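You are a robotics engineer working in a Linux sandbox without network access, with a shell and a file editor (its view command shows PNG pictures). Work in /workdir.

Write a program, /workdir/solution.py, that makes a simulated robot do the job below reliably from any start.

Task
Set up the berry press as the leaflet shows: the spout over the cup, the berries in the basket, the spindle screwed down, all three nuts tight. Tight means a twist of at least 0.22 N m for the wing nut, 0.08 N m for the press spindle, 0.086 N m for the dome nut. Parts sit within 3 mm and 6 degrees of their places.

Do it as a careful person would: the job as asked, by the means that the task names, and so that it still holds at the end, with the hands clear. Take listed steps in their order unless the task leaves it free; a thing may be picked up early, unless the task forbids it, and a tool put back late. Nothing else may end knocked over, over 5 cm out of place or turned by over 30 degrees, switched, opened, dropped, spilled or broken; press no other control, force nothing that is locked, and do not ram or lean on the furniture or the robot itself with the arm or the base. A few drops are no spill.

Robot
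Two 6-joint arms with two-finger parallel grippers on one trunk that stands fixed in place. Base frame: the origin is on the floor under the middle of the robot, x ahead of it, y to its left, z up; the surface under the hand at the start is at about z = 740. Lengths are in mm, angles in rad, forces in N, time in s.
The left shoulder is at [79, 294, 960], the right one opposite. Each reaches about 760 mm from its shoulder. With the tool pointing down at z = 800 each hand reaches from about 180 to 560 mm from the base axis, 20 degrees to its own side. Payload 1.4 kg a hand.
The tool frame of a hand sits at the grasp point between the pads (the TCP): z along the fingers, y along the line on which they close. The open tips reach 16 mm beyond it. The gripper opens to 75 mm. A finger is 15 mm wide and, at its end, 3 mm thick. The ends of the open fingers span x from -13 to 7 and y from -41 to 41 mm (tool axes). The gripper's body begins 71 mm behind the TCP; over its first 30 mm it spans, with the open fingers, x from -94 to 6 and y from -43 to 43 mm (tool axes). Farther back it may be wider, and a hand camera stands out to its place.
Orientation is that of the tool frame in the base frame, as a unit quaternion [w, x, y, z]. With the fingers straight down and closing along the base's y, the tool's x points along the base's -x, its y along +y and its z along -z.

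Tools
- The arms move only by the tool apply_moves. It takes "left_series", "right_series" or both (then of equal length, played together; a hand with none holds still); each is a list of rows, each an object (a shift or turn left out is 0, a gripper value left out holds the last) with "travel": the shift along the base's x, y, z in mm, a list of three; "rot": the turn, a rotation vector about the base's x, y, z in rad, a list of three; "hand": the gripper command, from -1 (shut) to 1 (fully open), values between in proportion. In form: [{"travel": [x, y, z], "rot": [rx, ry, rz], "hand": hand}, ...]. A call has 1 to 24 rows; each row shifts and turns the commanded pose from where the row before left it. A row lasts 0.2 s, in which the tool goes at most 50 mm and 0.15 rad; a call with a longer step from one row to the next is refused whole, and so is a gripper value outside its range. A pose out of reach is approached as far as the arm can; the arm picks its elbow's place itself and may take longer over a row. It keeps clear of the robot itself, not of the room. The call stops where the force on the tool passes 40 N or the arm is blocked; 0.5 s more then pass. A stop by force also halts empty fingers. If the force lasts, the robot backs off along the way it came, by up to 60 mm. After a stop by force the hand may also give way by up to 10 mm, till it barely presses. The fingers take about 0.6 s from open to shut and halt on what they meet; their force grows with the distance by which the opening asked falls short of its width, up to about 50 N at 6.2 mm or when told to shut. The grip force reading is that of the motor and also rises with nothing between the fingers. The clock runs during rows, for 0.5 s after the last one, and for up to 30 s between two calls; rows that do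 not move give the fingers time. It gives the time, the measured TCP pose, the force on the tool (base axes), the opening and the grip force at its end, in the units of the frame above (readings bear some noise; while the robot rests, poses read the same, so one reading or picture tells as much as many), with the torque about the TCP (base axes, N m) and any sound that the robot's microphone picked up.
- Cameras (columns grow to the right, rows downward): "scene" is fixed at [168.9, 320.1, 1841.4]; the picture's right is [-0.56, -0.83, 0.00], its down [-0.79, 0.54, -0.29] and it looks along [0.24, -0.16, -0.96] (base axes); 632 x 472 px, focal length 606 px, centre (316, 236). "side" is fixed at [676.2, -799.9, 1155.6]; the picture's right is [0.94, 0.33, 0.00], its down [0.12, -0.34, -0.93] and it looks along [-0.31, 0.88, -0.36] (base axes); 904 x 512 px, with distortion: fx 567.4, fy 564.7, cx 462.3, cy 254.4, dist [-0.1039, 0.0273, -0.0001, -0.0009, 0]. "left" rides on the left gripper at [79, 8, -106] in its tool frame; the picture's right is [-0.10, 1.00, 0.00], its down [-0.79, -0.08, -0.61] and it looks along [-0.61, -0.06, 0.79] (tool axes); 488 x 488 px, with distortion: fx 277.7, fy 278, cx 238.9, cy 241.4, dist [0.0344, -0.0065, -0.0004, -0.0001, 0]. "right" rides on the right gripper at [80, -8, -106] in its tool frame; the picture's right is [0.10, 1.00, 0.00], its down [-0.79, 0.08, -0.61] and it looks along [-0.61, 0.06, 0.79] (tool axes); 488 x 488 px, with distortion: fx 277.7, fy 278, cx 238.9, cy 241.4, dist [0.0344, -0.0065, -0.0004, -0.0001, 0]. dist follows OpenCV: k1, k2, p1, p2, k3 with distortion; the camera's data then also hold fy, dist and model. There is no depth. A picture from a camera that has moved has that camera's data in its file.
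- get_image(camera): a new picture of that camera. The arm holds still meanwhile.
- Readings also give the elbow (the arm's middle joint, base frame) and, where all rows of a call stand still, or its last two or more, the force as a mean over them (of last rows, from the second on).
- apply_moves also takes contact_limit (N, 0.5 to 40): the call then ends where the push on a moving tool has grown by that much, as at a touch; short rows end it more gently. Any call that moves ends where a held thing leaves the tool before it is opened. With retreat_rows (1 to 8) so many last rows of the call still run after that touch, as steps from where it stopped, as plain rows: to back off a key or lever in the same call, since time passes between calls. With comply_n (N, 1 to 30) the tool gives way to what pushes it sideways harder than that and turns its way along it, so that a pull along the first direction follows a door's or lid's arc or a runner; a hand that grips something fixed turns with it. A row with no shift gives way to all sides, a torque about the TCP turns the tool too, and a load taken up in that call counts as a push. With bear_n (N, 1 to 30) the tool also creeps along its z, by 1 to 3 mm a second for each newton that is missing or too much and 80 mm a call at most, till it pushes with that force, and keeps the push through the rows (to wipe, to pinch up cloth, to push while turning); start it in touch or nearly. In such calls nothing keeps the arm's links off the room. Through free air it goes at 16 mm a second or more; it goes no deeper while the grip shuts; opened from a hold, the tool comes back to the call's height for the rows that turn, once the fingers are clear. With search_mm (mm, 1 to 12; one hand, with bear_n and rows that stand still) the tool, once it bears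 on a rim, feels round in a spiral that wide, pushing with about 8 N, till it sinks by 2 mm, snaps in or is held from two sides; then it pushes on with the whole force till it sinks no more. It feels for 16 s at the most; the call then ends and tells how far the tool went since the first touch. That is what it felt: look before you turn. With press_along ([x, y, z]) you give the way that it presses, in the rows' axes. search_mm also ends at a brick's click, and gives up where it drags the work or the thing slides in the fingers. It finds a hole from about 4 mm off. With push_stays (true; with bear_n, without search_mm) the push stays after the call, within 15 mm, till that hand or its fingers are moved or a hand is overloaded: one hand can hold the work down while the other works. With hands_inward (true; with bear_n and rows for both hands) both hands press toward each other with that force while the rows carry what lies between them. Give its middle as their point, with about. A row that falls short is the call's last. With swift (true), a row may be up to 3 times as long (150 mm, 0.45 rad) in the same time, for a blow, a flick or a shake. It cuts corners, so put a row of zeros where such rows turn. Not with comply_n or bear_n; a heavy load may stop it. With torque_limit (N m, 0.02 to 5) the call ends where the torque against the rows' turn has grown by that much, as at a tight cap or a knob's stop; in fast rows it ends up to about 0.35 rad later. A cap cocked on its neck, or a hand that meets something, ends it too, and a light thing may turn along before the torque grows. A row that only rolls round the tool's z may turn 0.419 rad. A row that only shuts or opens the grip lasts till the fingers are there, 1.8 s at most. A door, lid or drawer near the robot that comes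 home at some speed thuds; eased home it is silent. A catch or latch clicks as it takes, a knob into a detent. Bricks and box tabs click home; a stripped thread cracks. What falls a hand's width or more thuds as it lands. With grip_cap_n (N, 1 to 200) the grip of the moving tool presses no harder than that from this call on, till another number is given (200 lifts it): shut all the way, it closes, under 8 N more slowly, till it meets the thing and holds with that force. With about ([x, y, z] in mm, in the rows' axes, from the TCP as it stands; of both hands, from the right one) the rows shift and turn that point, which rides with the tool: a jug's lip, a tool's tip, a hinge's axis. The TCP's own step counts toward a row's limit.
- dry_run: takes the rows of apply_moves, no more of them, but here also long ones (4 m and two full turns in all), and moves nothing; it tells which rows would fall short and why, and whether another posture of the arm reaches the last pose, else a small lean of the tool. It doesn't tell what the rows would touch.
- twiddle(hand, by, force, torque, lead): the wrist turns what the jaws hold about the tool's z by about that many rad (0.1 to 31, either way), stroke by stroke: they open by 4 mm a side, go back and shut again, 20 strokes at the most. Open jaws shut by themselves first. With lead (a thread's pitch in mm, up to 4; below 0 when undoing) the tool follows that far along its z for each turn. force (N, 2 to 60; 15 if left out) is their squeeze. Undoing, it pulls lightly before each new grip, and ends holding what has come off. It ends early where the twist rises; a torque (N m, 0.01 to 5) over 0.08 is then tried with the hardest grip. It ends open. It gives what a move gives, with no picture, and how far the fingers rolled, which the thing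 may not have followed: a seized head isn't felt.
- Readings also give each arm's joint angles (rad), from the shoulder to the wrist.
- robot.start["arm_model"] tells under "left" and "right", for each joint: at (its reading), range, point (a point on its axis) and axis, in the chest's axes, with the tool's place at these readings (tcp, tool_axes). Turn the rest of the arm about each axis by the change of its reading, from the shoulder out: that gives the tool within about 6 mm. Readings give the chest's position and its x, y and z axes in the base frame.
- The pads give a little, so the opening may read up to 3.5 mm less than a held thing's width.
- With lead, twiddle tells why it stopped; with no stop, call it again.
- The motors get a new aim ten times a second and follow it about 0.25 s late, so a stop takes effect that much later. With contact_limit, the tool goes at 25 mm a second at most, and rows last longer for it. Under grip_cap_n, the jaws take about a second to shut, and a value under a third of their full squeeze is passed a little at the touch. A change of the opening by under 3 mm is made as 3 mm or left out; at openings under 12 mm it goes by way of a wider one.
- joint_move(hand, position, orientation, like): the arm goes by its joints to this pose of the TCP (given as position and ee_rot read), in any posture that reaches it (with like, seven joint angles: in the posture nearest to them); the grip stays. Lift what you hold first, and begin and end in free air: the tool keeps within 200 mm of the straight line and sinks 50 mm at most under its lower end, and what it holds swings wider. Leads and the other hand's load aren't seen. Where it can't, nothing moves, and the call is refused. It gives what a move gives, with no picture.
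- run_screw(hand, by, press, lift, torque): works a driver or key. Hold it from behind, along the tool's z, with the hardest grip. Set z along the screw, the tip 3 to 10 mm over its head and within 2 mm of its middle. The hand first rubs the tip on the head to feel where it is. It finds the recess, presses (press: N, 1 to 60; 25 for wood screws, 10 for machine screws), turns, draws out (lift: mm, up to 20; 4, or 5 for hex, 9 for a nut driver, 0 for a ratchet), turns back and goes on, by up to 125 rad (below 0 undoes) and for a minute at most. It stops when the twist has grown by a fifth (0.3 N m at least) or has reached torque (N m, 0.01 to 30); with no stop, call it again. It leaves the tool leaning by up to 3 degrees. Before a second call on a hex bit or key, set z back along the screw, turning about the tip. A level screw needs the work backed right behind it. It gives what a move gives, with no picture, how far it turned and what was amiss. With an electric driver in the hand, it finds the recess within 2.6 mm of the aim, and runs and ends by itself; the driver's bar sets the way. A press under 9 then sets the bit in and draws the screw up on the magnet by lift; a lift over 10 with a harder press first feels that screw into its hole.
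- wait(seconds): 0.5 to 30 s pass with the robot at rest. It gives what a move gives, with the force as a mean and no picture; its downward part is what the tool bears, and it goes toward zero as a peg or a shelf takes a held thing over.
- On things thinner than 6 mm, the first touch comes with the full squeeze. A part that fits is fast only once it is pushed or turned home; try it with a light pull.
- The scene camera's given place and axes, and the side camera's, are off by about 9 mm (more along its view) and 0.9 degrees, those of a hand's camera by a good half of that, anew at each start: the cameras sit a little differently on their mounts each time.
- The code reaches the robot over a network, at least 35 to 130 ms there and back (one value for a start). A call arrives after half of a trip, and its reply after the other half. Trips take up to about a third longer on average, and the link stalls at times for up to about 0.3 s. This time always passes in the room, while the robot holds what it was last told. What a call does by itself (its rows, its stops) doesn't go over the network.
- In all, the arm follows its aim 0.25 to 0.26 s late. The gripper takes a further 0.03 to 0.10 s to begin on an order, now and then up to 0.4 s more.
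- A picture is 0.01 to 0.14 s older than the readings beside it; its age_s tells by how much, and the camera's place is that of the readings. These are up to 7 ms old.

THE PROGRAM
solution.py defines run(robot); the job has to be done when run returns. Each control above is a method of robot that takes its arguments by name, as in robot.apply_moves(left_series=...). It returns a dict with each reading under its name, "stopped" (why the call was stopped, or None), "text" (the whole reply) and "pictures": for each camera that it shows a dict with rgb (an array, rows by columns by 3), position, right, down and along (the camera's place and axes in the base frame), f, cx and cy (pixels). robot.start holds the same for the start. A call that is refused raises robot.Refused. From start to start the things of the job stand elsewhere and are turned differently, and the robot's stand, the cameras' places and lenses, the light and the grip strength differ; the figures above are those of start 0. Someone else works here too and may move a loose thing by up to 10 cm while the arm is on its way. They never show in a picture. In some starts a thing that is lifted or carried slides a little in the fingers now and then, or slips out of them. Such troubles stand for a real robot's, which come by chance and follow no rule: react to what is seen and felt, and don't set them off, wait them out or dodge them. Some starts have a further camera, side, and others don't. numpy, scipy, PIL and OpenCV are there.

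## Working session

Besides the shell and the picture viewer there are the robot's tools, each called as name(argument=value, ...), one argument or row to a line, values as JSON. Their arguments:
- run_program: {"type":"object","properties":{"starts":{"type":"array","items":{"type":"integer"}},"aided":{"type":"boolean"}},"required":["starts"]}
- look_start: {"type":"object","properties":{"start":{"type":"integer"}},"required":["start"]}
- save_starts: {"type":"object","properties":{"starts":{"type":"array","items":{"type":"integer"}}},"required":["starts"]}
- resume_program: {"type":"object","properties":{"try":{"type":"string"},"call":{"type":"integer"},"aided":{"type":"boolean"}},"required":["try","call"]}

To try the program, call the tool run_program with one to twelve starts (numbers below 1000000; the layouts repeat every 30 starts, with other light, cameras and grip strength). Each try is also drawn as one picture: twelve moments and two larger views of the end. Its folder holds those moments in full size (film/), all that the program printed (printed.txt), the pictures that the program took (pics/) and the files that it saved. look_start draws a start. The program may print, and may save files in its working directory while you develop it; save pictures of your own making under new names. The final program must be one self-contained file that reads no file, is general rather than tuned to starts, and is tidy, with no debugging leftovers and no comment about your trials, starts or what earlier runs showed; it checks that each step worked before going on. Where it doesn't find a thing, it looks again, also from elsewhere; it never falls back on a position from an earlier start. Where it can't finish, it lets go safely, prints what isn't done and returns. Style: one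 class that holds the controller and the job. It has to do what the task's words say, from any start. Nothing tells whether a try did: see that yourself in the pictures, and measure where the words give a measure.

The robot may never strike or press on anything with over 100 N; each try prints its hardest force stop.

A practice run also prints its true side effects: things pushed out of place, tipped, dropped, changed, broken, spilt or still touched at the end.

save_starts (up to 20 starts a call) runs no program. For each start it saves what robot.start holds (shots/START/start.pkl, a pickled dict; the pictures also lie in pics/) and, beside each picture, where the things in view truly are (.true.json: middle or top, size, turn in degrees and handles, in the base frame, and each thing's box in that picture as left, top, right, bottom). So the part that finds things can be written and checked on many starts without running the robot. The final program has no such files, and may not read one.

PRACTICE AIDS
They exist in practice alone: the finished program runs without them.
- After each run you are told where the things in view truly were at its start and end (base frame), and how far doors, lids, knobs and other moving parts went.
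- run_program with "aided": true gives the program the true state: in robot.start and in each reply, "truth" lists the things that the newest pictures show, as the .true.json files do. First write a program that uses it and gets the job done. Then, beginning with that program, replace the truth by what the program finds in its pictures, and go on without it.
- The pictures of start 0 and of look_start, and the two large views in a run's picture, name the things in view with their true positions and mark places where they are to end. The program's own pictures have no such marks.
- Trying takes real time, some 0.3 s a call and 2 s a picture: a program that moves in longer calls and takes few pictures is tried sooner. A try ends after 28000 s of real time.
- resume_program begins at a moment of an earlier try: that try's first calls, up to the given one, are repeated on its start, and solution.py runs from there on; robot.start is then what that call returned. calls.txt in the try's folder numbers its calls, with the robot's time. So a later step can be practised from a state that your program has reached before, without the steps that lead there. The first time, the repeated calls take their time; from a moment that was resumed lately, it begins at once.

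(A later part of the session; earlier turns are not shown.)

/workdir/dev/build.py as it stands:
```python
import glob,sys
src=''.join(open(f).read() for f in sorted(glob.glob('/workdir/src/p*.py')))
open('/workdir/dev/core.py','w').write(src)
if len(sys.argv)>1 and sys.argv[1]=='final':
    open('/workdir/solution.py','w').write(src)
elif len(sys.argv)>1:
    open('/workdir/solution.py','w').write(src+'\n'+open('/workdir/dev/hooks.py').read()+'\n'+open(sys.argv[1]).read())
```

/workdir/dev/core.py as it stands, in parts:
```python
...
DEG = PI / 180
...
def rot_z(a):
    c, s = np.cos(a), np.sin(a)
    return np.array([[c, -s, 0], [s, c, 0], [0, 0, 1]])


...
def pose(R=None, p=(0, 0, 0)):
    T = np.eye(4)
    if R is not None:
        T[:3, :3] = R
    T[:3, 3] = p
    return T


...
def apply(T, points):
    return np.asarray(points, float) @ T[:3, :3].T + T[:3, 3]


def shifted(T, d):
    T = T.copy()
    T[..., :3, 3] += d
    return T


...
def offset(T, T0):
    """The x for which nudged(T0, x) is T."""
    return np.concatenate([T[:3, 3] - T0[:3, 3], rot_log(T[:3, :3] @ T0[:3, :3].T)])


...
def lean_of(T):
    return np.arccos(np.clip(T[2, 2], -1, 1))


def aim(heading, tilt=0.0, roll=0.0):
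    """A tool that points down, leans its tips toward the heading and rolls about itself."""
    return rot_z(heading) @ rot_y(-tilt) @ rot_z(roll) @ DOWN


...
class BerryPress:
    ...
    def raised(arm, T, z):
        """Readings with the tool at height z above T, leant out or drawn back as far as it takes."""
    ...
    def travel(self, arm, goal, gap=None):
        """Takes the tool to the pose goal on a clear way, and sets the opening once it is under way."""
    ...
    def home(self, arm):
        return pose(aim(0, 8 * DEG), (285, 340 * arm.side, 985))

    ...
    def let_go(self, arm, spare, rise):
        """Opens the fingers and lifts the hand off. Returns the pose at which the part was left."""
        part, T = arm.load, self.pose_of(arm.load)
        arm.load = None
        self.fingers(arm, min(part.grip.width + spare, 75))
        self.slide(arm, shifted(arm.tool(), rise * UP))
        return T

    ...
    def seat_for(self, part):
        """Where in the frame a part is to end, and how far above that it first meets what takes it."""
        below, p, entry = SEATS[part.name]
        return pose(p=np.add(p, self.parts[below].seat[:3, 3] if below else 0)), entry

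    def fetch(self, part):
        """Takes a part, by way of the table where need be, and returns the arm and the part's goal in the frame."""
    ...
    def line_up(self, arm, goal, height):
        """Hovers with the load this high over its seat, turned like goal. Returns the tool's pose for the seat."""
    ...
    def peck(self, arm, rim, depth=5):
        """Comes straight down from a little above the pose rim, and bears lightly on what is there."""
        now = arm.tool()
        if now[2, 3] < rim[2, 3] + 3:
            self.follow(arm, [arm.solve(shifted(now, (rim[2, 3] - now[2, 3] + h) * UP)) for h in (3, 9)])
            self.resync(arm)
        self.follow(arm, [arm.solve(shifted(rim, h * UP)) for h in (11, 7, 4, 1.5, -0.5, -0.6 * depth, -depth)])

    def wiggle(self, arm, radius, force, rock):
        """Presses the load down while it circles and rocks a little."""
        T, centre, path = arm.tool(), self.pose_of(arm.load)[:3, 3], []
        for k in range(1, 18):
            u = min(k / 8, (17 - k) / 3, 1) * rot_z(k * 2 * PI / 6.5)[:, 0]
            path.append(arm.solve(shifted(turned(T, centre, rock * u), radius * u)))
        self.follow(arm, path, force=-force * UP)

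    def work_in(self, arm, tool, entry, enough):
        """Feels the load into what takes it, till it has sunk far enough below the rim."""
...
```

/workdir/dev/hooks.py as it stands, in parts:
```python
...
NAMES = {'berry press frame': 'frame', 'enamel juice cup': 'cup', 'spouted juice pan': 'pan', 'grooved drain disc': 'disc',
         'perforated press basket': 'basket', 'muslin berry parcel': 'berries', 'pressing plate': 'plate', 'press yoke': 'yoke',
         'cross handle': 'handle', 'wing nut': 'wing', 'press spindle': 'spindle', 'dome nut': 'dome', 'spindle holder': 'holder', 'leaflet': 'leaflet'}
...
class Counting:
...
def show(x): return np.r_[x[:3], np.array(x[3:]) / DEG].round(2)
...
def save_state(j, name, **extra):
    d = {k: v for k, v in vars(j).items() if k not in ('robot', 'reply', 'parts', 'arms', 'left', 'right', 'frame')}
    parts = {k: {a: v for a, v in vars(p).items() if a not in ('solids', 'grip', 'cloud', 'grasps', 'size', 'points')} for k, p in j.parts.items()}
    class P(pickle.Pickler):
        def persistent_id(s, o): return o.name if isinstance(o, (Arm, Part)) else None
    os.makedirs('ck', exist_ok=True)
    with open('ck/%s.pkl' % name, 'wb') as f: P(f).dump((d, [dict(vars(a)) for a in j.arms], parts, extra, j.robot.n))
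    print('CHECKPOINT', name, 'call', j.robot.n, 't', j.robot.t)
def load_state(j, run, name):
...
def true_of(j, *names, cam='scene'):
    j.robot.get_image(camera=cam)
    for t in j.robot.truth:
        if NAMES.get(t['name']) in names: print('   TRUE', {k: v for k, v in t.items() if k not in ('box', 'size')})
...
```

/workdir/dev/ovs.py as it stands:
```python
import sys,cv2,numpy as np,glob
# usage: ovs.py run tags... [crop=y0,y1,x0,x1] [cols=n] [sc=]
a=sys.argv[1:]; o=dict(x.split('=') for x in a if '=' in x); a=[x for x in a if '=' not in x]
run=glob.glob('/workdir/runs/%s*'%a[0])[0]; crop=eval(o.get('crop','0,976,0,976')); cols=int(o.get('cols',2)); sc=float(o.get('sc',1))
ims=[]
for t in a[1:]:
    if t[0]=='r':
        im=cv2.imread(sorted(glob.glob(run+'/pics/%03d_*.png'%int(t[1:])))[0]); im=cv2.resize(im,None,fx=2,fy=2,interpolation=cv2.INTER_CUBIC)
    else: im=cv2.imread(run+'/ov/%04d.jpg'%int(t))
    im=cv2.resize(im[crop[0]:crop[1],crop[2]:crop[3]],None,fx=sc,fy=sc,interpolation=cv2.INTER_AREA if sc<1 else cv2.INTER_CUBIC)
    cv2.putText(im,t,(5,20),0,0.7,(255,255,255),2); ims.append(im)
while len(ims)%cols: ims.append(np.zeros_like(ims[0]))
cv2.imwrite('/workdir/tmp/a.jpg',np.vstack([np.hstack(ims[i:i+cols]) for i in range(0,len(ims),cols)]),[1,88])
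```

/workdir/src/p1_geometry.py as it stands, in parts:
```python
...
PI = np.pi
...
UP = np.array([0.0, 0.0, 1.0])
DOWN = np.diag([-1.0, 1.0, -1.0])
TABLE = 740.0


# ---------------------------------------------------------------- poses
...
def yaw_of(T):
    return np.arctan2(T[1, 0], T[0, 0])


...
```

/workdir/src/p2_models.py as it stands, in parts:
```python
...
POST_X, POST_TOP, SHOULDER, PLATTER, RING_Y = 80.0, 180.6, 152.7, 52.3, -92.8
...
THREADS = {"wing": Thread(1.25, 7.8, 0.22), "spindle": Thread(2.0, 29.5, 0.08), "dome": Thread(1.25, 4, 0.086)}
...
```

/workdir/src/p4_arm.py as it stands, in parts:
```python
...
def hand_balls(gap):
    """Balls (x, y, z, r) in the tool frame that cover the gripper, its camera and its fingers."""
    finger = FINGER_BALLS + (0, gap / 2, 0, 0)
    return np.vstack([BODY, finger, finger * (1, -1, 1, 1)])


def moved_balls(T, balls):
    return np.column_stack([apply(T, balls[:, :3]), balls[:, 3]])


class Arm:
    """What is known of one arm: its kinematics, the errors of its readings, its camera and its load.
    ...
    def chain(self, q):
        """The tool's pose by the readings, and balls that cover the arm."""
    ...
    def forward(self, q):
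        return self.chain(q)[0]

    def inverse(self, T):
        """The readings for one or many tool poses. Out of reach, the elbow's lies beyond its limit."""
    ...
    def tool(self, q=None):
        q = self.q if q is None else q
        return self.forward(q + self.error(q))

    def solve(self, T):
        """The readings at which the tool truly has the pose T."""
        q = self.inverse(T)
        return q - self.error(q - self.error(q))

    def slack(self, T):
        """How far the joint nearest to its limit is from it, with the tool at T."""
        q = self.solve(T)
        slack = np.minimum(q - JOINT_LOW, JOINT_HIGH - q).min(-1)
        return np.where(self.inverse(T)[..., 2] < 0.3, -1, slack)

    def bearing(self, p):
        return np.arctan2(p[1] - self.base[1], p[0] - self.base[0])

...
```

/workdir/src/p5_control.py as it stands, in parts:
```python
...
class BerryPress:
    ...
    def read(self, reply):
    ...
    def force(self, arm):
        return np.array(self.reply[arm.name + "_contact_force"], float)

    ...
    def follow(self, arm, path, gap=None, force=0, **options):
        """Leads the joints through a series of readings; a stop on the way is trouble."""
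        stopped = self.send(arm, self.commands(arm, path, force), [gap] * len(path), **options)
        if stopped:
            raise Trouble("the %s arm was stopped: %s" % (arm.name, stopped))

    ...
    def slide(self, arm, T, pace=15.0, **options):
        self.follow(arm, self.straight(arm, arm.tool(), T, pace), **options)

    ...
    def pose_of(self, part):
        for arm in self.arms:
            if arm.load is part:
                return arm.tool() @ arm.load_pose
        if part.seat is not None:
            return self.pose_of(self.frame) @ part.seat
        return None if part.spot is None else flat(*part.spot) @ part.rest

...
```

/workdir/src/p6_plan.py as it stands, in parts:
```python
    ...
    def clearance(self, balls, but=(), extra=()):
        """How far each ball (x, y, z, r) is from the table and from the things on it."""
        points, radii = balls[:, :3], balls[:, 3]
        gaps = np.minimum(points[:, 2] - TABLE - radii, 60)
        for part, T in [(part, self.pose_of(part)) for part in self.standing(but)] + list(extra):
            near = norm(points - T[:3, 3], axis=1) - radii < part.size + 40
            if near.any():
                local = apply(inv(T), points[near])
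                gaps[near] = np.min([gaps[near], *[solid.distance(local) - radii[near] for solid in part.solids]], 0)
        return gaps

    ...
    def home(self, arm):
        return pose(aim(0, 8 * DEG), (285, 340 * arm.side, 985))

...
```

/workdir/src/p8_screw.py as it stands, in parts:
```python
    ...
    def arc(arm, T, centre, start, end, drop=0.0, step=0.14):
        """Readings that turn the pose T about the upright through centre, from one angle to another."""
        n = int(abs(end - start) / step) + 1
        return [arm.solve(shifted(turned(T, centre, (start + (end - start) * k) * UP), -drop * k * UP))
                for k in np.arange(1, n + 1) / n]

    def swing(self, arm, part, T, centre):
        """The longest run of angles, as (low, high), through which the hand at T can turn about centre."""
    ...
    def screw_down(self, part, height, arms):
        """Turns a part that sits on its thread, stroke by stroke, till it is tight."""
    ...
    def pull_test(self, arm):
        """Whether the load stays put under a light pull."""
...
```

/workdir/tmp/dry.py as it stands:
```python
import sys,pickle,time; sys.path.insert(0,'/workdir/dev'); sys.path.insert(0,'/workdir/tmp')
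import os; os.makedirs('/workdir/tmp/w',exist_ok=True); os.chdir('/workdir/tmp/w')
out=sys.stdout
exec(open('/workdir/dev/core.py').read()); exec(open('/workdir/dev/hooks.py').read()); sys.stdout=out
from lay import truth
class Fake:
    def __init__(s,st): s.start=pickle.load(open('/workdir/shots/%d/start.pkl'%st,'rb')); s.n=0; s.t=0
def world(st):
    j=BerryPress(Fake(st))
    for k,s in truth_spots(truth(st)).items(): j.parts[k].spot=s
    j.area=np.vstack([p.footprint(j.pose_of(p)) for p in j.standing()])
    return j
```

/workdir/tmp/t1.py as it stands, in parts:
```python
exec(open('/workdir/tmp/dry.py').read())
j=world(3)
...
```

```bash
cd /workdir && cat > dev/t_dry.py <<'EOF'
def run(robot):
    robot = Counting(robot); j = BerryPress(robot); e = load_state(j, '025_start3', 'wing 1_done')
    for a in j.arms: j.travel(a, j.home(a))
    seen = set()
    for arm in j.arms:
      for z, lean in ((760, 25), (760, 0), (900, 15)):
        print(arm.name, z, lean)
        for d in (200, 260, 320, 400, 480, 540):
            line = ''
            for b in range(-100, 121, 10):
                h = b * DEG * arm.side
                T = pose(aim(h, lean * DEG), [*(arm.base[:2] + d * rot_z(h)[:2, 0]), z])
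                if arm.slack(T) < 0.0: line += ' '; continue
                x = offset(T, arm.command)
                r = robot.dry_run(**{arm.name + '_series': [dict(travel=x[:3].tolist(), rot=x[3:].tolist())]})
                t = r['text']; key = ''.join(c for c in t if not c.isdigit() and c not in '-.')
                if key not in seen: seen.add(key); print('NEW', b, d, t[:700], [k for k in r])
                line += '.' if 'short' not in t or 'no row' in t.lower() else 'X'
            print('%4d' % d, line)
EOF
python3 dev/build.py dev/t_dry.py
```

```text
(no output)
```

resume_program(
  try="025_start3",
  call=251,
  aided=true,
)

```text
start 3: the program ran to its end; ended at 528 s after 715 calls; force stops 0; side effects: none; picture: runs/026_start3/film.png
truly, at the start (base frame, mm): berry press frame middle [349.0, 38.0, 830.0], turned -3.0 degrees; enamel juice cup middle [533.0, 85.0, 757.0], turned -149.0 degrees; spouted juice pan middle [486.0, 301.0, 750.0], turned -91.0 degrees; grooved drain disc middle [346.0, 197.0, 745.0], turned 151.0 degrees; perforated press basket middle [282.0, 436.0, 774.0], turned -135.0 degrees; muslin berry parcel middle [468.0, 419.0, 761.0], turned -73.0 degrees; pressing plate middle [450.0, -276.0, 756.0], turned 24.0 degrees; press yoke middle [547.0, -153.0, 750.0], turned 107.0 degrees; cross handle middle [637.0, 37.0, 745.0], turned 99.0 degrees; wing nut middle [590.0, -360.0, 750.0], turned 31.0 degrees; wing nut middle [252.0, -229.0, 750.0], turned -120.0 degrees; press spindle middle [680.0, -113.0, 751.0], turned 18.0 degrees; dome nut middle [378.0, -286.0, 750.0], turned 36.0 degrees; spindle holder middle [445.0, -110.0, 753.0], turned -90.0 degrees; leaflet middle [723.0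, 338.0, 873.0], turned -89.0 degrees
truly, at the end (base frame, mm): berry press frame middle [349.0, 38.0, 830.0], turned -3.0 degrees; enamel juice cup middle [345.0, -19.0, 769.0], turned 148.0 degrees; spouted juice pan middle [349.0, 57.0, 802.0], turned -3.0 degrees; perforated press basket middle [348.0, 73.0, 830.0], turned 176.0 degrees; pressing plate middle [348.0, 72.0, 864.0], turned 71.0 degrees; press yoke middle [351.0, 72.0, 902.0], turned -3.0 degrees; cross handle middle [637.0, 37.0, 745.0], turned 99.0 degrees; wing nut middle [271.0, 77.0, 918.0], turned 39.0 degrees; wing nut middle [252.0, -229.0, 750.0], turned -120.0 degrees; press spindle middle [680.0, -113.0, 751.0], turned 18.0 degrees; dome nut middle [378.0, -286.0, 750.0], turned 36.0 degrees; spindle holder middle [445.0, -110.0, 753.0], turned -90.0 degrees
```

```bash
cd /workdir && cat runs/026_start3/out.txt
```

```text
left 760 25
 200                        
NEW -100 260 left hand would fall short: row 1 (row 1: the arm would meet the robot's body; short by 329.0 mm and 1.239 rad; no clear posture reaches the last pose from here) ['stopped', 'text', 'left hand would fall short', 'truth', 'pictures']
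NEW -50 260 left hand would fall short: row 1 (row 1: the arm would meet the robot's body; short by 55.0 mm and 0.14 rad; no clear posture reaches the last pose from here; it does with the tool turned by [-0.297, 0.367, -0.227] rad about the base axes) ['stopped', 'text', 'left hand would fall short', 'truth', 'pictures']
NEW -20 260 every row is in reach ['stopped', 'text', 'every row is in reach', 'truth', 'pictures']
NEW 20 260 left hand would fall short: row 1 (row 1: the arm would meet the robot's body; short by 27.0 mm and 0.052 rad; another posture of the arm reaches the last pose) ['stopped', 'text', 'left hand would fall short', 'truth', 'pictures']
 260 XXXXXXXX....XXXXXXXXXXX
 320 XXXXX..........X.....XX
 400 XXXX...................
 480 XXX....................
 540 XXX....................
left 760 0
 200 XXXXXX.............XXXX
 260 XXXXX................XX
 320 XXXX...................
 400 XXXX...................
 480 XXX....................
 540                        
left 900 15
 200 XXXX...............XXXX
 260 X......................
 320 X......................
 400 X......................
NEW -90 480 left hand would fall short: row 1 (row 1: the arm would meet the other arm; short by 12.0 mm and 0.035 rad; no clear posture reaches the last pose from here; it does with the tool turned by [-0.192, -0.175, 0.052] rad about the base axes) ['stopped', 'text', 'left hand would fall short', 'truth', 'pictures']
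 480 XX.....................
 540                        
right 760 25
NEW -100 200 right hand would fall short: row 1 (row 1: the arm would meet the robot's body; short by 289.0 mm and 1.257 rad; no clear posture reaches the last pose from here) ['stopped', 'text', 'right hand would fall short', 'truth', 'pictures']
NEW -40 200 right hand would fall short: row 1 (row 1: the arm would meet the robot's body; short by 151.0 mm and 0.419 rad; no clear posture reaches the last pose from here; it does with the tool turned by [-0.332, 0.401, 0.0] rad about the base axes) ['stopped', 'text', 'right hand would fall short', 'truth', 'pictures']
 200 XXXXXXXXXXXXXXXXXXXXXXX
 260 XXXXXXXX....XXXXXXXXXXX
NEW 50 320 right hand would fall short: row 1 (row 1: the arm would meet the robot's body; short by 39.0 mm and 0.105 rad; another posture of the arm reaches the last pose) ['stopped', 'text', 'right hand would fall short', 'truth', 'pictures']
 320 XXXXX..........XX....XX
 400 XXXX...................
 480 XXXX...................
 540 XXX....................
right 760 0
 200 XXXXXX............XXXXX
 260 XXXXX...............XXX
 320 XXXX..................X
 400 XXXX...................
 480 XXX....................
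 540                        
right 900 15
 200 XXXX...............XXXX
 260 X......................
 320 X......................
 400 X......................
NEW -90 480 right hand would fall short: row 1 (row 1: the arm would meet the other arm; short by 15.0 mm and 0.035 rad; no clear posture reaches the last pose from here; it does with the tool turned by [0.192, 0.175, 0.052] rad about the base axes) ['stopped', 'text', 'right hand would fall short', 'truth', 'pictures']
 480 XX.....................
 540                        
```

```bash
cd /workdir && cat > dev/t_dry.py <<'EOF'
def run(robot):
    robot = Counting(robot); j = BerryPress(robot); e = load_state(j, '025_start3', 'wing 1_done')
    for a in j.arms: j.travel(a, j.home(a))
    rng = np.random.default_rng(0); out = []
    while len(out) < 1200:
        arm = j.arms[len(out) % 2]
        p = np.array([rng.uniform(20, 330), arm.side * rng.uniform(-330, 640), rng.uniform(745, 850)])
        b = arm.bearing(p)
        T = pose(aim(b + rng.uniform(-2, 2), rng.uniform(-25, 48) * DEG), p)
        if arm.slack(T) < 0.05: continue
        q0 = arm.solve(j.home(arm)); top = j.raised(arm, T, 1010)
        path = [arm.forward(q) for q in [*np.linspace(q0, top, 8)[1:], *np.linspace(top, arm.inverse(T), 8)[1:]]]
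        rows = [offset(b, a) for a, b in zip([arm.command] + path, path)]
        try: r = robot.dry_run(**{arm.name + '_series': [dict(travel=x[:3].tolist(), rot=x[3:].tolist()) for x in rows]})
        except robot.Refused as e: continue
        out.append((arm.name, path, r['text']))
    pickle.dump(out, open('dry.pkl', 'wb'))
EOF
python3 dev/build.py dev/t_dry.py
```

```text
(no output)
```

resume_program(
  try="025_start3",
  call=251,
  aided=false,
)

```text
start 3: the program ran to its end; ended at 561 s after 1202 calls; force stops 0; side effects: none; picture: runs/027_start3/film.png
truly, at the start (base frame, mm): berry press frame middle [349.0, 38.0, 830.0], turned -3.0 degrees; enamel juice cup middle [533.0, 85.0, 757.0], turned -149.0 degrees; spouted juice pan middle [486.0, 301.0, 750.0], turned -91.0 degrees; grooved drain disc middle [346.0, 197.0, 745.0], turned 151.0 degrees; perforated press basket middle [282.0, 436.0, 774.0], turned -135.0 degrees; muslin berry parcel middle [468.0, 419.0, 761.0], turned -73.0 degrees; pressing plate middle [450.0, -276.0, 756.0], turned 24.0 degrees; press yoke middle [547.0, -153.0, 750.0], turned 107.0 degrees; cross handle middle [637.0, 37.0, 745.0], turned 99.0 degrees; wing nut middle [590.0, -360.0, 750.0], turned 31.0 degrees; wing nut middle [252.0, -229.0, 750.0], turned -120.0 degrees; press spindle middle [680.0, -113.0, 751.0], turned 18.0 degrees; dome nut middle [378.0, -286.0, 750.0], turned 36.0 degrees; spindle holder middle [445.0, -110.0, 753.0], turned -90.0 degrees; leaflet middle [723.0, 338.0, 873.0], turned -89.0 degrees
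truly, at the end (base frame, mm): berry press frame middle [349.0, 38.0, 830.0], turned -3.0 degrees; enamel juice cup middle [345.0, -19.0, 769.0], turned 148.0 degrees; spouted juice pan middle [349.0, 57.0, 802.0], turned -3.0 degrees; perforated press basket middle [348.0, 73.0, 830.0], turned 176.0 degrees; pressing plate middle [348.0, 72.0, 864.0], turned 71.0 degrees; press yoke middle [351.0, 72.0, 902.0], turned -3.0 degrees; cross handle middle [637.0, 37.0, 745.0], turned 99.0 degrees; wing nut middle [271.0, 77.0, 918.0], turned 39.0 degrees; wing nut middle [252.0, -229.0, 750.0], turned -120.0 degrees; press spindle middle [680.0, -113.0, 751.0], turned 18.0 degrees; dome nut middle [378.0, -286.0, 750.0], turned 36.0 degrees; spindle holder middle [445.0, -110.0, 753.0], turned -90.0 degrees
```

```bash
cd /workdir && cat > tmp/body.py <<'EOF'
exec(open('/workdir/tmp/dry.py').read())
import re, collections
D=pickle.load(open('/workdir/runs/027_start3/dry.pkl','rb'))
arms={'left':Arm('left',0),'right':Arm('right',0)}
print(collections.Counter(re.sub(r'[-\d.]+','',t)[:130] for _,_,t in D).most_common(8))
print([t for _,_,t in D if 'short' in t][:3])
free=[];hit=[]
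def balls(a,T):
    b=np.vstack([moved_balls(T,hand_balls(75)),a.chain(a.inverse(T))[1]]); b[:,1]*=a.side; return b
for n,path,t in D:
    a=arms[n]
    if 'every row' in t: free.append(balls(a,path[-1]))
    elif "robot's body" in t and 'no clear posture' in t: hit.append(balls(a,path[-1]))
free=np.array(free);hit=np.array(hit);print(len(free),len(hit))
def box_d(b,x1,y1,z1):
    d=np.stack([b[...,0]-x1,np.abs(b[...,1])-y1,b[...,2]-z1],-1)
    return (norm(np.maximum(d,0),axis=-1)+np.minimum(d.max(-1),0)-b[...,3]).min(-1)
best=[]
for x1 in range(60,200,10):
  for y1 in range(300,520,20):
    for z1 in range(760,920,15):
      f=box_d(free,x1,y1,z1);h=box_d(hit,x1,y1,z1)
      best.append(min(((f<m).sum()+(h>m).sum(),x1,y1,z1,m) for m in (0,10,20,30,40)))
best.sort();print(best[:10])
_,x1,y1,z1,m=best[0]
print(np.sort(box_d(free,x1,y1,z1))[:30]);print(np.sort(box_d(hit,x1,y1,z1))[-30:])
pickle.dump((free,hit),open('/workdir/tmp/body.pkl','wb'))
EOF
python3 tmp/body.py
```

```text
[('every row is in reach', 630), ("left hand would fall short: row ,  (row : the arm would meet the robot's body; short by  mm and  rad; no clear posture reaches the", 74), ("left hand would fall short: row , ,  (row : the arm would meet the robot's body; short by  mm and  rad; no clear posture reaches t", 72), ("right hand would fall short: row ,  (row : the arm would meet the robot's body; short by  mm and  rad; no clear posture reaches th", 69), ("right hand would fall short: row , ,  (row : the arm would meet the robot's body; short by  mm and  rad; no clear posture reaches ", 65), ("right hand would fall short: row , , ,  (row : the arm would meet the robot's body; short by  mm and  rad; no clear posture reache", 44), ("left hand would fall short: row , , ,  (row : the arm would meet the robot's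 body; short by  mm and  rad; no clear posture reaches", 43), ("right hand would fall short: row  (row : the arm would meet the robot's body; short by  mm and  rad; no clear posture reaches the ", 41)]
['right hand would fall short: row 7, 8, 9, 10, 11, 12, 13, 14 (row 7: the arm would meet the other arm; short by 92.0 mm and 0.227 rad; no clear posture reaches the last pose from here)', "right hand would fall short: row 14 (row 14: the arm would meet the robot's body; short by 4.0 mm and 0.0 rad; no clear posture reaches the last pose from here; it does with the tool turned by [-0.227, 0.122, 0.035] rad about the base axes)", "left hand would fall short: row 13, 14 (row 13: the arm would meet the robot's body; short by 16.0 mm and 0.0 rad; no clear posture reaches the last pose from here)"]
630 498
[(np.int64(31), 150, 420, 835, 10), (np.int64(33), 160, 420, 850, 0), (np.int64(35), 130, 400, 805, 40), (np.int64(38), 140, 400, 820, 30), (np.int64(39), 130, 400, 820, 30), (np.int64(39), 150, 420, 820, 20), (np.int64(41), 160, 420, 835, 10), (np.int64(42), 140, 400, 835, 20), (np.int64(42), 150, 440, 835, 10), (np.int64(42), 160, 440, 850, 0)]
[ 1.81  4.21  4.63  5.21  6.73  6.79  7.15  8.01  8.67 10.   10.02 10.03 10.15 10.72 10.77 10.91 11.11 11.43 11.97 12.1  12.41 12.43 12.8  12.91 13.63 13.96 14.11 14.53 14.58 14.97]
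[ 7.43  7.68  7.85  8.67  8.93  9.04  9.42  9.93 10.19 10.57 10.81 10.94 11.03 11.49 11.62 12.07 12.12 12.24 12.72 13.38 13.87 14.5  15.29 17.01 17.6  18.61 21.5  22.63 27.41 32.89]
```

```bash
cd /workdir
python3 - <<'EOF'
import re
p='/workdir/src/p6_plan.py'; s=open(p).read()
s=s.replace("""        gaps = np.minimum(points[:, 2] - TABLE - radii, 60)
""","""        beyond = np.abs(points) - STAND
        stand = norm(np.maximum(beyond, 0), axis=1) + np.minimum(beyond.max(1), 0)
        gaps = np.minimum(np.minimum(points[:, 2] - TABLE, stand) - radii, 60)
""")
s=s.replace("return pose(aim(0, 8 * DEG), (285, 340 * arm.side, 985))","return pose(aim(50 * DEG * arm.side, 5 * DEG), (205, 470 * arm.side, 995))")
open(p,'w').write(s)
p='/workdir/src/p1_geometry.py'; s=open(p).read()
s=s.replace("TABLE = 740.0\n","TABLE = 740.0\nSTAND = np.array([170.0, 440.0, 850.0])\n")
open(p,'w').write(s)
p='/workdir/src/p8_screw.py'; s=open(p).read()
s+='''
    def engage(self, arm, part, tool, entry):
        """Sets the load on its thread and turns it till it has taken. Returns its height over its seat."""
        thread = THREADS[part.kind]
        self.work_in(arm, tool, entry, 2.8)
        T, centre = arm.tool(), self.pose_of(part)[:3, 3]
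        low, high = self.swing(arm, part, T, centre)
        print('swing', low / DEG, high / DEG, 'h', offset(T, tool)[2])
        end = max(low, -1.2)
        self.follow(arm, self.arc(arm, T, centre, 0, end), force=-2 * UP)
        self.pull_test(arm)
        height = thread.start + end / (2 * PI) * thread.pitch
        print('height', offset(arm.tool(), tool)[2], height)
        part.seat = pose(rot_z(yaw_of(inv(self.pose_of(self.frame)) @ self.pose_of(part))), self.seat_for(part)[0][:3, 3] + height * UP)
        return height
'''
open(p,'w').write(s)
EOF
cat > dev/t_b.py <<'EOF'
def run(robot):
    robot = Counting(robot); j = BerryPress(robot); e = load_state(j, '025_start3', 'wing 1_done')
    part = j.parts['wing 2']
    arm, goal, entry = j.fetch(part); tool = j.line_up(arm, goal, entry + 11)
    h = j.engage(arm, part, tool, entry); j.let_go(arm, 30, 30)
    j.screw_down(part, h, j.arms); true_of(j, 'wing', cam=arm.name)
    save_state(j, 'wing 2_done')
    part = j.parts['spindle']
    arm, goal, entry = j.fetch(part); tool = j.line_up(arm, goal, entry + 11)
    save_state(j, 'spindle', goal=goal, entry=entry, tool=tool, arm=arm); true_of(j, 'spindle', cam=arm.name)
EOF
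python3 dev/build.py dev/t_b.py
```

```text
(no output)
```

resume_program(
  try="025_start3",
  call=251,
  aided=true,
)

```text
start 3: the program crashed; ended at 1204 s after 438 calls; force stops 0; side effects: none; picture: runs/028_start3/film.png
truly, at the start (base frame, mm): berry press frame middle [349.0, 38.0, 830.0], turned -3.0 degrees; enamel juice cup middle [533.0, 85.0, 757.0], turned -149.0 degrees; spouted juice pan middle [486.0, 301.0, 750.0], turned -91.0 degrees; grooved drain disc middle [346.0, 197.0, 745.0], turned 151.0 degrees; perforated press basket middle [282.0, 436.0, 774.0], turned -135.0 degrees; muslin berry parcel middle [468.0, 419.0, 761.0], turned -73.0 degrees; pressing plate middle [450.0, -276.0, 756.0], turned 24.0 degrees; press yoke middle [547.0, -153.0, 750.0], turned 107.0 degrees; cross handle middle [637.0, 37.0, 745.0], turned 99.0 degrees; wing nut middle [590.0, -360.0, 750.0], turned 31.0 degrees; wing nut middle [252.0, -229.0, 750.0], turned -120.0 degrees; press spindle middle [680.0, -113.0, 751.0], turned 18.0 degrees; dome nut middle [378.0, -286.0, 750.0], turned 36.0 degrees; spindle holder middle [445.0, -110.0, 753.0], turned -90.0 degrees; leaflet middle [723.0, 338.0, 873.0], turned -89.0 degrees
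truly, at the end (base frame, mm): berry press frame middle [349.0, 38.0, 830.0], turned -3.0 degrees; enamel juice cup middle [345.0, -19.0, 769.0], turned 148.0 degrees; spouted juice pan middle [349.0, 57.0, 802.0], turned -3.0 degrees; perforated press basket middle [348.0, 73.0, 830.0], turned 176.0 degrees; pressing plate middle [348.0, 72.0, 864.0], turned 71.0 degrees; press yoke middle [351.0, 72.0, 902.0], turned -3.0 degrees; cross handle middle [637.0, 37.0, 745.0], turned 99.0 degrees; wing nut middle [271.0, 77.0, 918.0], turned 40.0 degrees; wing nut middle [448.0, 198.0, 748.0], turned 67.0 degrees; press spindle middle [680.0, -113.0, 751.0], turned 18.0 degrees; dome nut middle [378.0, -286.0, 750.0], turned 36.0 degrees; spindle holder middle [445.0, -110.0, 753.0], turned -90.0 degrees; leaflet middle [723.0, 338.0, 873.0], turned -89.0 degrees
Traceback (most recent call last):
  File "solution.py", line 1399, in run
    j.screw_down(part, h, j.arms); true_of(j, 'wing', cam=arm.name)
    ~~~~~~~~~~~~^^^^^^^^^^^^^^^^^
  File "solution.py", line 1286, in screw_down
    raise Trouble("the %s does not get tight" % part.name)
<run_path>.Trouble: the wing 2 does not get tight
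```

```bash
cd /workdir && head -70 runs/028_start3/out.txt | cut -c1-200; python3 dev/ovs.py 028 $(ls runs/028_start3/ov | sed 's/.jpg//' | tail -2) sc=0.7
```

```text
PLAN wing 2 left last lean 25 [ 0.58  0.38  1.56  0.75  1.61 -0.01] 0
   see 0254 wing 2 share 0.67 chi 1.0 [-7.72 -5.28  0.66 -0.12  0.01  1.26]
   at grasp [-0.39  0.22  3.64  0.2  -0.16  0.1 ]
   gap 16.8 [ 0.31  0.12  4.25  0.04 -0.12  0.11] [ 0.9 -1.9 -0.8]
   see 0260 frame share 0.77 chi 6.3 [ 1.77  2.25 -0.41  0.02 -0.02  0.36]
   see 0260 wing 2 share 0.64 chi 0.0 [ 0.8  -0.98  1.37 -0.01 -0.29  0.06]
   line up [ 1.8   3.42 -1.16 -0.18  0.13  0.17]
   work in 0 0 [-0.54 -0.2   9.04] [-3.65 -0.74  8.71  0.07  0.87 -0.1 ] entry 12.4 [-2.3  2.9  3.4]
swing -90.12771304751722 94.8722869524828 h 8.709999866294766
   pull 11.720424871427326
height 9.992757726111904 7.561267585362157
   !! call 266 ['heard: thud']
SCREW wing 2 left lean -10 -46.37869725116372 183.62130274883626
   land [0.48 0.41 0.89]
   regrip 7.0 526.4
   !! call 272 apply_moves stopped: stopped in row 3 (left hand): the torque grew by the amount asked; the commanded pose is now the measured one
   stroke 167 -21 -0.03 stopped in row 3 (left hand): the torque grew by the amount asked; the 740.0 -1.2505418269603297
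      step 0.2
      step 0.2
      step 0.11
   stroke -20 -21 0.2 None 740.0 -1.4099745971562925
      step 0.17
      step 0.12
      step 0.12
   land [-0.11 -0.85  1.54]
   regrip 7.0 551.0
   !! call 285 apply_moves stopped: stopped in row 4 (left hand): the torque grew by the amount asked; the commanded pose is now the measured one
   stroke 140 -21 -0.13 stopped in row 4 (left hand): the torque grew by the amount asked; the 740.0 -2.1779371146285484
      step 0.19
      step 0.19
      step 0.19
      step 0.19
      step 0.15
      step 0.13
      step 0.12
   stroke -20 -21 0.22 None 740.0 -2.02608365901267
      step 0.19
      step 0.13
      step 0.1
   land [-1.53 -0.77 -1.47]
   regrip 0.0 578.3
   stroke -21 -21 0.02 None 740.0 2.3697250215759595
   land [ 0.84 -1.28  5.76]
   land [-0.44  0.22 -3.78]
   land [-0.62  0.01 -0.6 ]
   regrip 7.0 595.8
   stroke -21 -21 0.11 None 740.0 1.187955470036286
   land [-0.36 -1.69  5.84]
   land [ 0.06  1.02 -2.93]
   land [ 0.08 -0.08 -1.43]
   regrip 7.0 616.9
   !! call 317 apply_moves stopped: stopped in row 5 (left hand): the torque grew by the amount asked; the commanded pose is now the measured one
   stroke 138 -21 -0.05 stopped in row 5 (left hand): the torque grew by the amount asked; the 740.0 1.2583451236095016
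      step 0.2
      step 0.2
      step 0.19
      step 0.16
      step 0.1
   stroke -20 -21 0.18 None 740.0 1.2044427960935309
      step 0.16
      step 0.13
      step 0.11
   land [ 0.32 -1.94  2.61]
   land [0.16 1.32 0.74]
   regrip 7.0 644.2
   !! call 333 apply_moves stopped: stopped in row 3 (left hand): the torque grew by the amount asked; the commanded pose is now the measured one
   stroke 142 -21 -0.13 stopped in row 3 (left hand): the torque grew by the amount asked; the 740.0 -1.2945566085776363
      step 0.21
      step 0.22
      step 0.21
```

View /workdir/runs/028_start3/film.png

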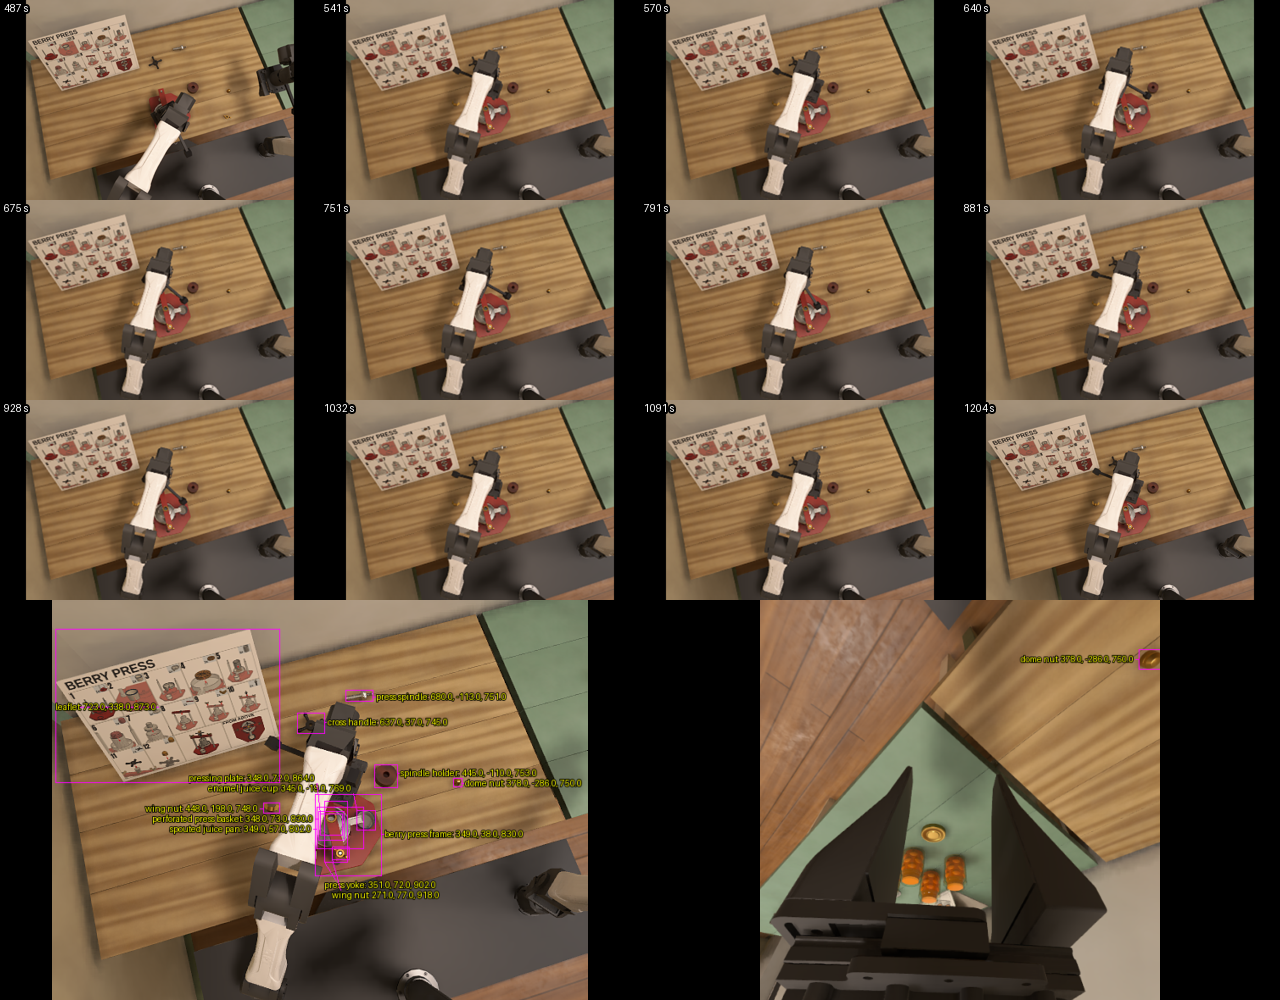

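```bash
cd /workdir && sed -n 252,268p runs/028_start3/calls.txt | tr '\n' ';'; cat > dev/t_b.py <<'EOF'
def tr(j, arm, name):
    j.robot.get_image(camera=arm.name)
    P = j.pose_of(j.parts[name])
    print('      believed', show(offset(P, pose()))[:3], 'lean %.1f' % (lean_of(P) / DEG), 'stud', apply(j.pose_of(j.frame), (80, 0, POST_TOP)))
    for t in j.robot.truth:
        if NAMES.get(t['name']) in (name.split()[0], 'frame'): print('      TRUE', {k: v for k, v in t.items() if k not in ('box',)})
def run(robot):
    robot = Counting(robot); j = BerryPress(robot); e = load_state(j, '025_start3', 'wing 1_done')
    part = j.parts['wing 2']
    arm, goal, entry = j.fetch(part); tool = j.line_up(arm, goal, entry + 11)
    save_state(j, 'wing 2', goal=goal, entry=entry, tool=tool, arm=arm)
    tr(j, arm, 'wing 2')
    for k in range(2):
        j.peck(arm, shifted(tool, entry * UP)); print(show(offset(arm.tool(), tool)), j.force(arm)); tr(j, arm, 'wing 2')
        j.wiggle(arm, 3, 3, 1.5 * DEG); print(show(offset(arm.tool(), tool)), j.force(arm)); tr(j, arm, 'wing 2')
        T, centre = arm.tool(), j.pose_of(part)[:3, 3]
        j.follow(arm, j.arc(arm, T, centre, 0, -0.6), force=-2 * UP); print(show(offset(arm.tool(), tool)), j.force(arm)); tr(j, arm, 'wing 2')
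        if j.pull_test(arm): break
        j.slide(arm, shifted(tool, (entry + 11) * UP)); tool = j.line_up(arm, goal, entry + 11)
EOF
python3 dev/build.py dev/t_b.py
```

```text
252 489.9 s apply_moves;253 494.3 s apply_moves;254 494.4 s get_image;255 497.2 s apply_moves;256 498.4 s apply_moves;257 499.8 s apply_moves;258 504.2 s apply_moves;259 505.0 s joint_move;260 505.1 s get_image;261 507.2 s apply_moves;262 511.2 s apply_moves;263 513.5 s apply_moves;264 514.7 s apply_moves;265 515.9 s apply_moves;266 517.1 s apply_moves;267 518.6 s apply_moves;268 522.9 s apply_moves;
```

resume_program(
  try="025_start3",
  call=251,
  aided=true,
)

```text
start 3: the program ran to its end; ended at 535 s after 36 calls; force stops 0; side effects: bp nut1 is still touched; picture: runs/029_start3/film.png
truly, at the start (base frame, mm): berry press frame middle [349.0, 38.0, 830.0], turned -3.0 degrees; enamel juice cup middle [533.0, 85.0, 757.0], turned -149.0 degrees; spouted juice pan middle [486.0, 301.0, 750.0], turned -91.0 degrees; grooved drain disc middle [346.0, 197.0, 745.0], turned 151.0 degrees; perforated press basket middle [282.0, 436.0, 774.0], turned -135.0 degrees; muslin berry parcel middle [468.0, 419.0, 761.0], turned -73.0 degrees; pressing plate middle [450.0, -276.0, 756.0], turned 24.0 degrees; press yoke middle [547.0, -153.0, 750.0], turned 107.0 degrees; cross handle middle [637.0, 37.0, 745.0], turned 99.0 degrees; wing nut middle [590.0, -360.0, 750.0], turned 31.0 degrees; wing nut middle [252.0, -229.0, 750.0], turned -120.0 degrees; press spindle middle [680.0, -113.0, 751.0], turned 18.0 degrees; dome nut middle [378.0, -286.0, 750.0], turned 36.0 degrees; spindle holder middle [445.0, -110.0, 753.0], turned -90.0 degrees; leaflet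 middle [723.0, 338.0, 873.0], turned -89.0 degrees
truly, at the end (base frame, mm): berry press frame middle [349.0, 38.0, 830.0], turned -3.0 degrees; enamel juice cup middle [345.0, -19.0, 769.0], turned 148.0 degrees; spouted juice pan middle [349.0, 57.0, 802.0], turned -3.0 degrees; perforated press basket middle [348.0, 73.0, 830.0], turned 176.0 degrees; pressing plate middle [348.0, 72.0, 864.0], turned 71.0 degrees; press yoke middle [351.0, 72.0, 902.0], turned -3.0 degrees; cross handle middle [637.0, 37.0, 745.0], turned 99.0 degrees; wing nut middle [271.0, 77.0, 918.0], turned 39.0 degrees; wing nut middle [427.0, 70.0, 944.0], turned -34.0 degrees; press spindle middle [680.0, -113.0, 751.0], turned 18.0 degrees; dome nut middle [378.0, -286.0, 750.0], turned 36.0 degrees; spindle holder middle [445.0, -110.0, 753.0], turned -90.0 degrees; leaflet middle [723.0, 338.0, 873.0], turned -89.0 degrees
```

```bash
cd /workdir && cat runs/029_start3/out.txt | cut -c1-220; python3 dev/ovs.py 029 260 crop=300,800,230,730 sc=1.6 cols=1
```

```text
PLAN wing 2 left last lean 25 [ 0.58  0.38  1.56  0.75  1.61 -0.01] 0
   see 0254 wing 2 share 0.68 chi 1.1 [-7.54 -4.69  0.93 -0.15 -0.02  1.24]
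   at grasp [ 0.03 -0.08  3.21 -0.05 -0.06 -0.23]
   gap 16.8 [ 0.63 -0.18  3.99 -0.14 -0.12 -0.21] [-0.7  1.9 -0.6]
   see 0260 frame share 0.75 chi 6.6 [ 2.15  2.16 -0.34 -0.01 -0.07  0.34]
   see 0260 wing 2 share 0.63 chi 0.0 [ 1.09 -1.23  1.51  0.14 -0.01  0.11]
   line up [ 1.8   3.84 -1.11 -0.38  0.02  0.37]
   see 0262 frame share 0.76 chi 4.0 [ 1.24  1.48 -0.35 -0.06  0.04  0.27]
   see 0262 wing 2 share 0.64 chi 0.0 [-0.21  0.11  0.18 -0.14  0.05 -0.06]
   line up [ 0.38 -0.86  0.53  0.07 -0.08 -0.14]
CHECKPOINT wing 2 call 262 t 506.6
      believed [429.26  70.89 930.66] lean 0.2 stud [428.41  68.25 920.6 ]
      TRUE {'name': 'berry press frame', 'centre': [349.0, 38.0, 830.0], 'size': [210.0, 188.0, 181.0], 'yaw': -3.0, 'tilt': 0, 'foot_top_z': [740.0, 921.0]}
      TRUE {'name': 'wing nut', 'centre': [271.0, 77.0, 918.0], 'size': [40.0, 18.0, 21.0], 'yaw': 39.0, 'tilt': 0, 'foot_top_z': [908.0, 929.0]}
      TRUE {'name': 'wing nut', 'centre': [426.0, 72.0, 944.0], 'size': [40.0, 18.0, 21.0], 'yaw': -34.0, 'tilt': 1, 'foot_top_z': [933.0, 955.0]}
[ 0.08 -0.78  9.75 -0.18 -0.    0.02] [-0.2  0.6  2.1]
      believed [429.75  69.21 917.56] lean 0.2 stud [428.41  68.25 920.6 ]
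      TRUE {'name': 'berry press frame', 'centre': [349.0, 38.0, 830.0], 'size': [210.0, 188.0, 181.0], 'yaw': -3.0, 'tilt': 0, 'foot_top_z': [740.0, 921.0]}
      TRUE {'name': 'wing nut', 'centre': [271.0, 77.0, 918.0], 'size': [40.0, 18.0, 21.0], 'yaw': 39.0, 'tilt': 0, 'foot_top_z': [908.0, 929.0]}
      TRUE {'name': 'wing nut', 'centre': [427.0, 71.0, 931.0], 'size': [40.0, 18.0, 21.0], 'yaw': -34.0, 'tilt': 1, 'foot_top_z': [921.0, 942.0]}
[-1.12 -0.79  9.45  0.1   0.15  0.06] [-4.   3.   2.3]
      believed [428.49  69.3  917.23] lean 0.2 stud [428.41  68.25 920.6 ]
      TRUE {'name': 'berry press frame', 'centre': [349.0, 38.0, 830.0], 'size': [210.0, 188.0, 181.0], 'yaw': -3.0, 'tilt': 0, 'foot_top_z': [740.0, 921.0]}
      TRUE {'name': 'wing nut', 'centre': [271.0, 77.0, 918.0], 'size': [40.0, 18.0, 21.0], 'yaw': 39.0, 'tilt': 0, 'foot_top_z': [908.0, 929.0]}
      TRUE {'name': 'wing nut', 'centre': [426.0, 72.0, 931.0], 'size': [40.0, 18.0, 21.0], 'yaw': -34.0, 'tilt': 1, 'foot_top_z': [921.0, 942.0]}
[  3.19   1.53   8.95   0.35  -0.33 -34.06] [-5.2  1.7  0.6]
      believed [430.03  69.48 916.74] lean 0.4 stud [428.41  68.25 920.6 ]
      TRUE {'name': 'berry press frame', 'centre': [349.0, 38.0, 830.0], 'size': [210.0, 188.0, 181.0], 'yaw': -3.0, 'tilt': 0, 'foot_top_z': [740.0, 921.0]}
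      TRUE {'name': 'wing nut', 'centre': [271.0, 77.0, 918.0], 'size': [40.0, 18.0, 21.0], 'yaw': 39.0, 'tilt': 0, 'foot_top_z': [908.0, 929.0]}
      TRUE {'name': 'wing nut', 'centre': [429.0, 72.0, 931.0], 'size': [40.0, 18.0, 21.0], 'yaw': -68.0, 'tilt': 1, 'foot_top_z': [921.0, 942.0]}
   pull 12.900702679637902
   see 0275 frame share 0.78 chi 0.3 [ 0.39 -0.46 -0.12 -0.08  0.02  0.02]
   see 0275 wing 2 share 0.65 chi 0.0 [-0.07 -0.01  0.05 -0.21 -0.08 -0.08]
   line up [ 1.05  0.17  1.76  0.08 -0.19  0.28]
[0.29 0.29 9.31 0.25 0.39 0.17] [1.5 0.7 4.8]
      believed [429.02  68.45 917.32] lean 0.5 stud [428.45  68.21 920.6 ]
      TRUE {'name': 'berry press frame', 'centre': [349.0, 38.0, 830.0], 'size': [210.0, 188.0, 181.0], 'yaw': -3.0, 'tilt': 0, 'foot_top_z': [740.0, 921.0]}
      TRUE {'name': 'wing nut', 'centre': [271.0, 77.0, 918.0], 'size': [40.0, 18.0, 21.0], 'yaw': 39.0, 'tilt': 0, 'foot_top_z': [908.0, 929.0]}
      TRUE {'name': 'wing nut', 'centre': [426.0, 71.0, 931.0], 'size': [40.0, 18.0, 21.0], 'yaw': -34.0, 'tilt': 0, 'foot_top_z': [921.0, 942.0]}
[-3.77  2.12  9.31  0.83  1.21  0.27] [-0.4  0.9  5.1]
      believed [424.67  70.5  917.21] lean 1.4 stud [428.45  68.21 920.6 ]
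      TRUE {'name': 'berry press frame', 'centre': [349.0, 38.0, 830.0], 'size': [210.0, 188.0, 181.0], 'yaw': -3.0, 'tilt': 0, 'foot_top_z': [740.0, 921.0]}
      TRUE {'name': 'wing nut', 'centre': [271.0, 77.0, 918.0], 'size': [40.0, 18.0, 21.0], 'yaw': 39.0, 'tilt': 0, 'foot_top_z': [908.0, 929.0]}
      TRUE {'name': 'wing nut', 'centre': [423.0, 73.0, 932.0], 'size': [40.0, 18.0, 21.0], 'yaw': -34.0, 'tilt': 1, 'foot_top_z': [921.0, 942.0]}
[  0.06   5.01   9.2    1.44   0.46 -33.65] [-0.8  1.1  0.9]
      believed [426.04  71.49 917.11] lean 1.4 stud [428.45  68.21 920.6 ]
      TRUE {'name': 'berry press frame', 'centre': [349.0, 38.0, 830.0], 'size': [210.0, 188.0, 181.0], 'yaw': -3.0, 'tilt': 0, 'foot_top_z': [740.0, 921.0]}
      TRUE {'name': 'wing nut', 'centre': [271.0, 77.0, 918.0], 'size': [40.0, 18.0, 21.0], 'yaw': 39.0, 'tilt': 0, 'foot_top_z': [908.0, 929.0]}
      TRUE {'name': 'wing nut', 'centre': [425.0, 74.0, 932.0], 'size': [40.0, 18.0, 21.0], 'yaw': -68.0, 'tilt': 1, 'foot_top_z': [921.0, 943.0]}
   pull 13.388921345528502
   see 0287 frame share 0.79 chi 0.3 [ 0.31  0.25 -0.36  0.02 -0.01  0.07]
   see 0287 wing 2 share 0.64 chi 0.0 [-0.27  0.23  0.36 -0.1  -0.25  0.  ]
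   line up [-0.25  0.89  0.6   0.15  0.26  0.03]
```

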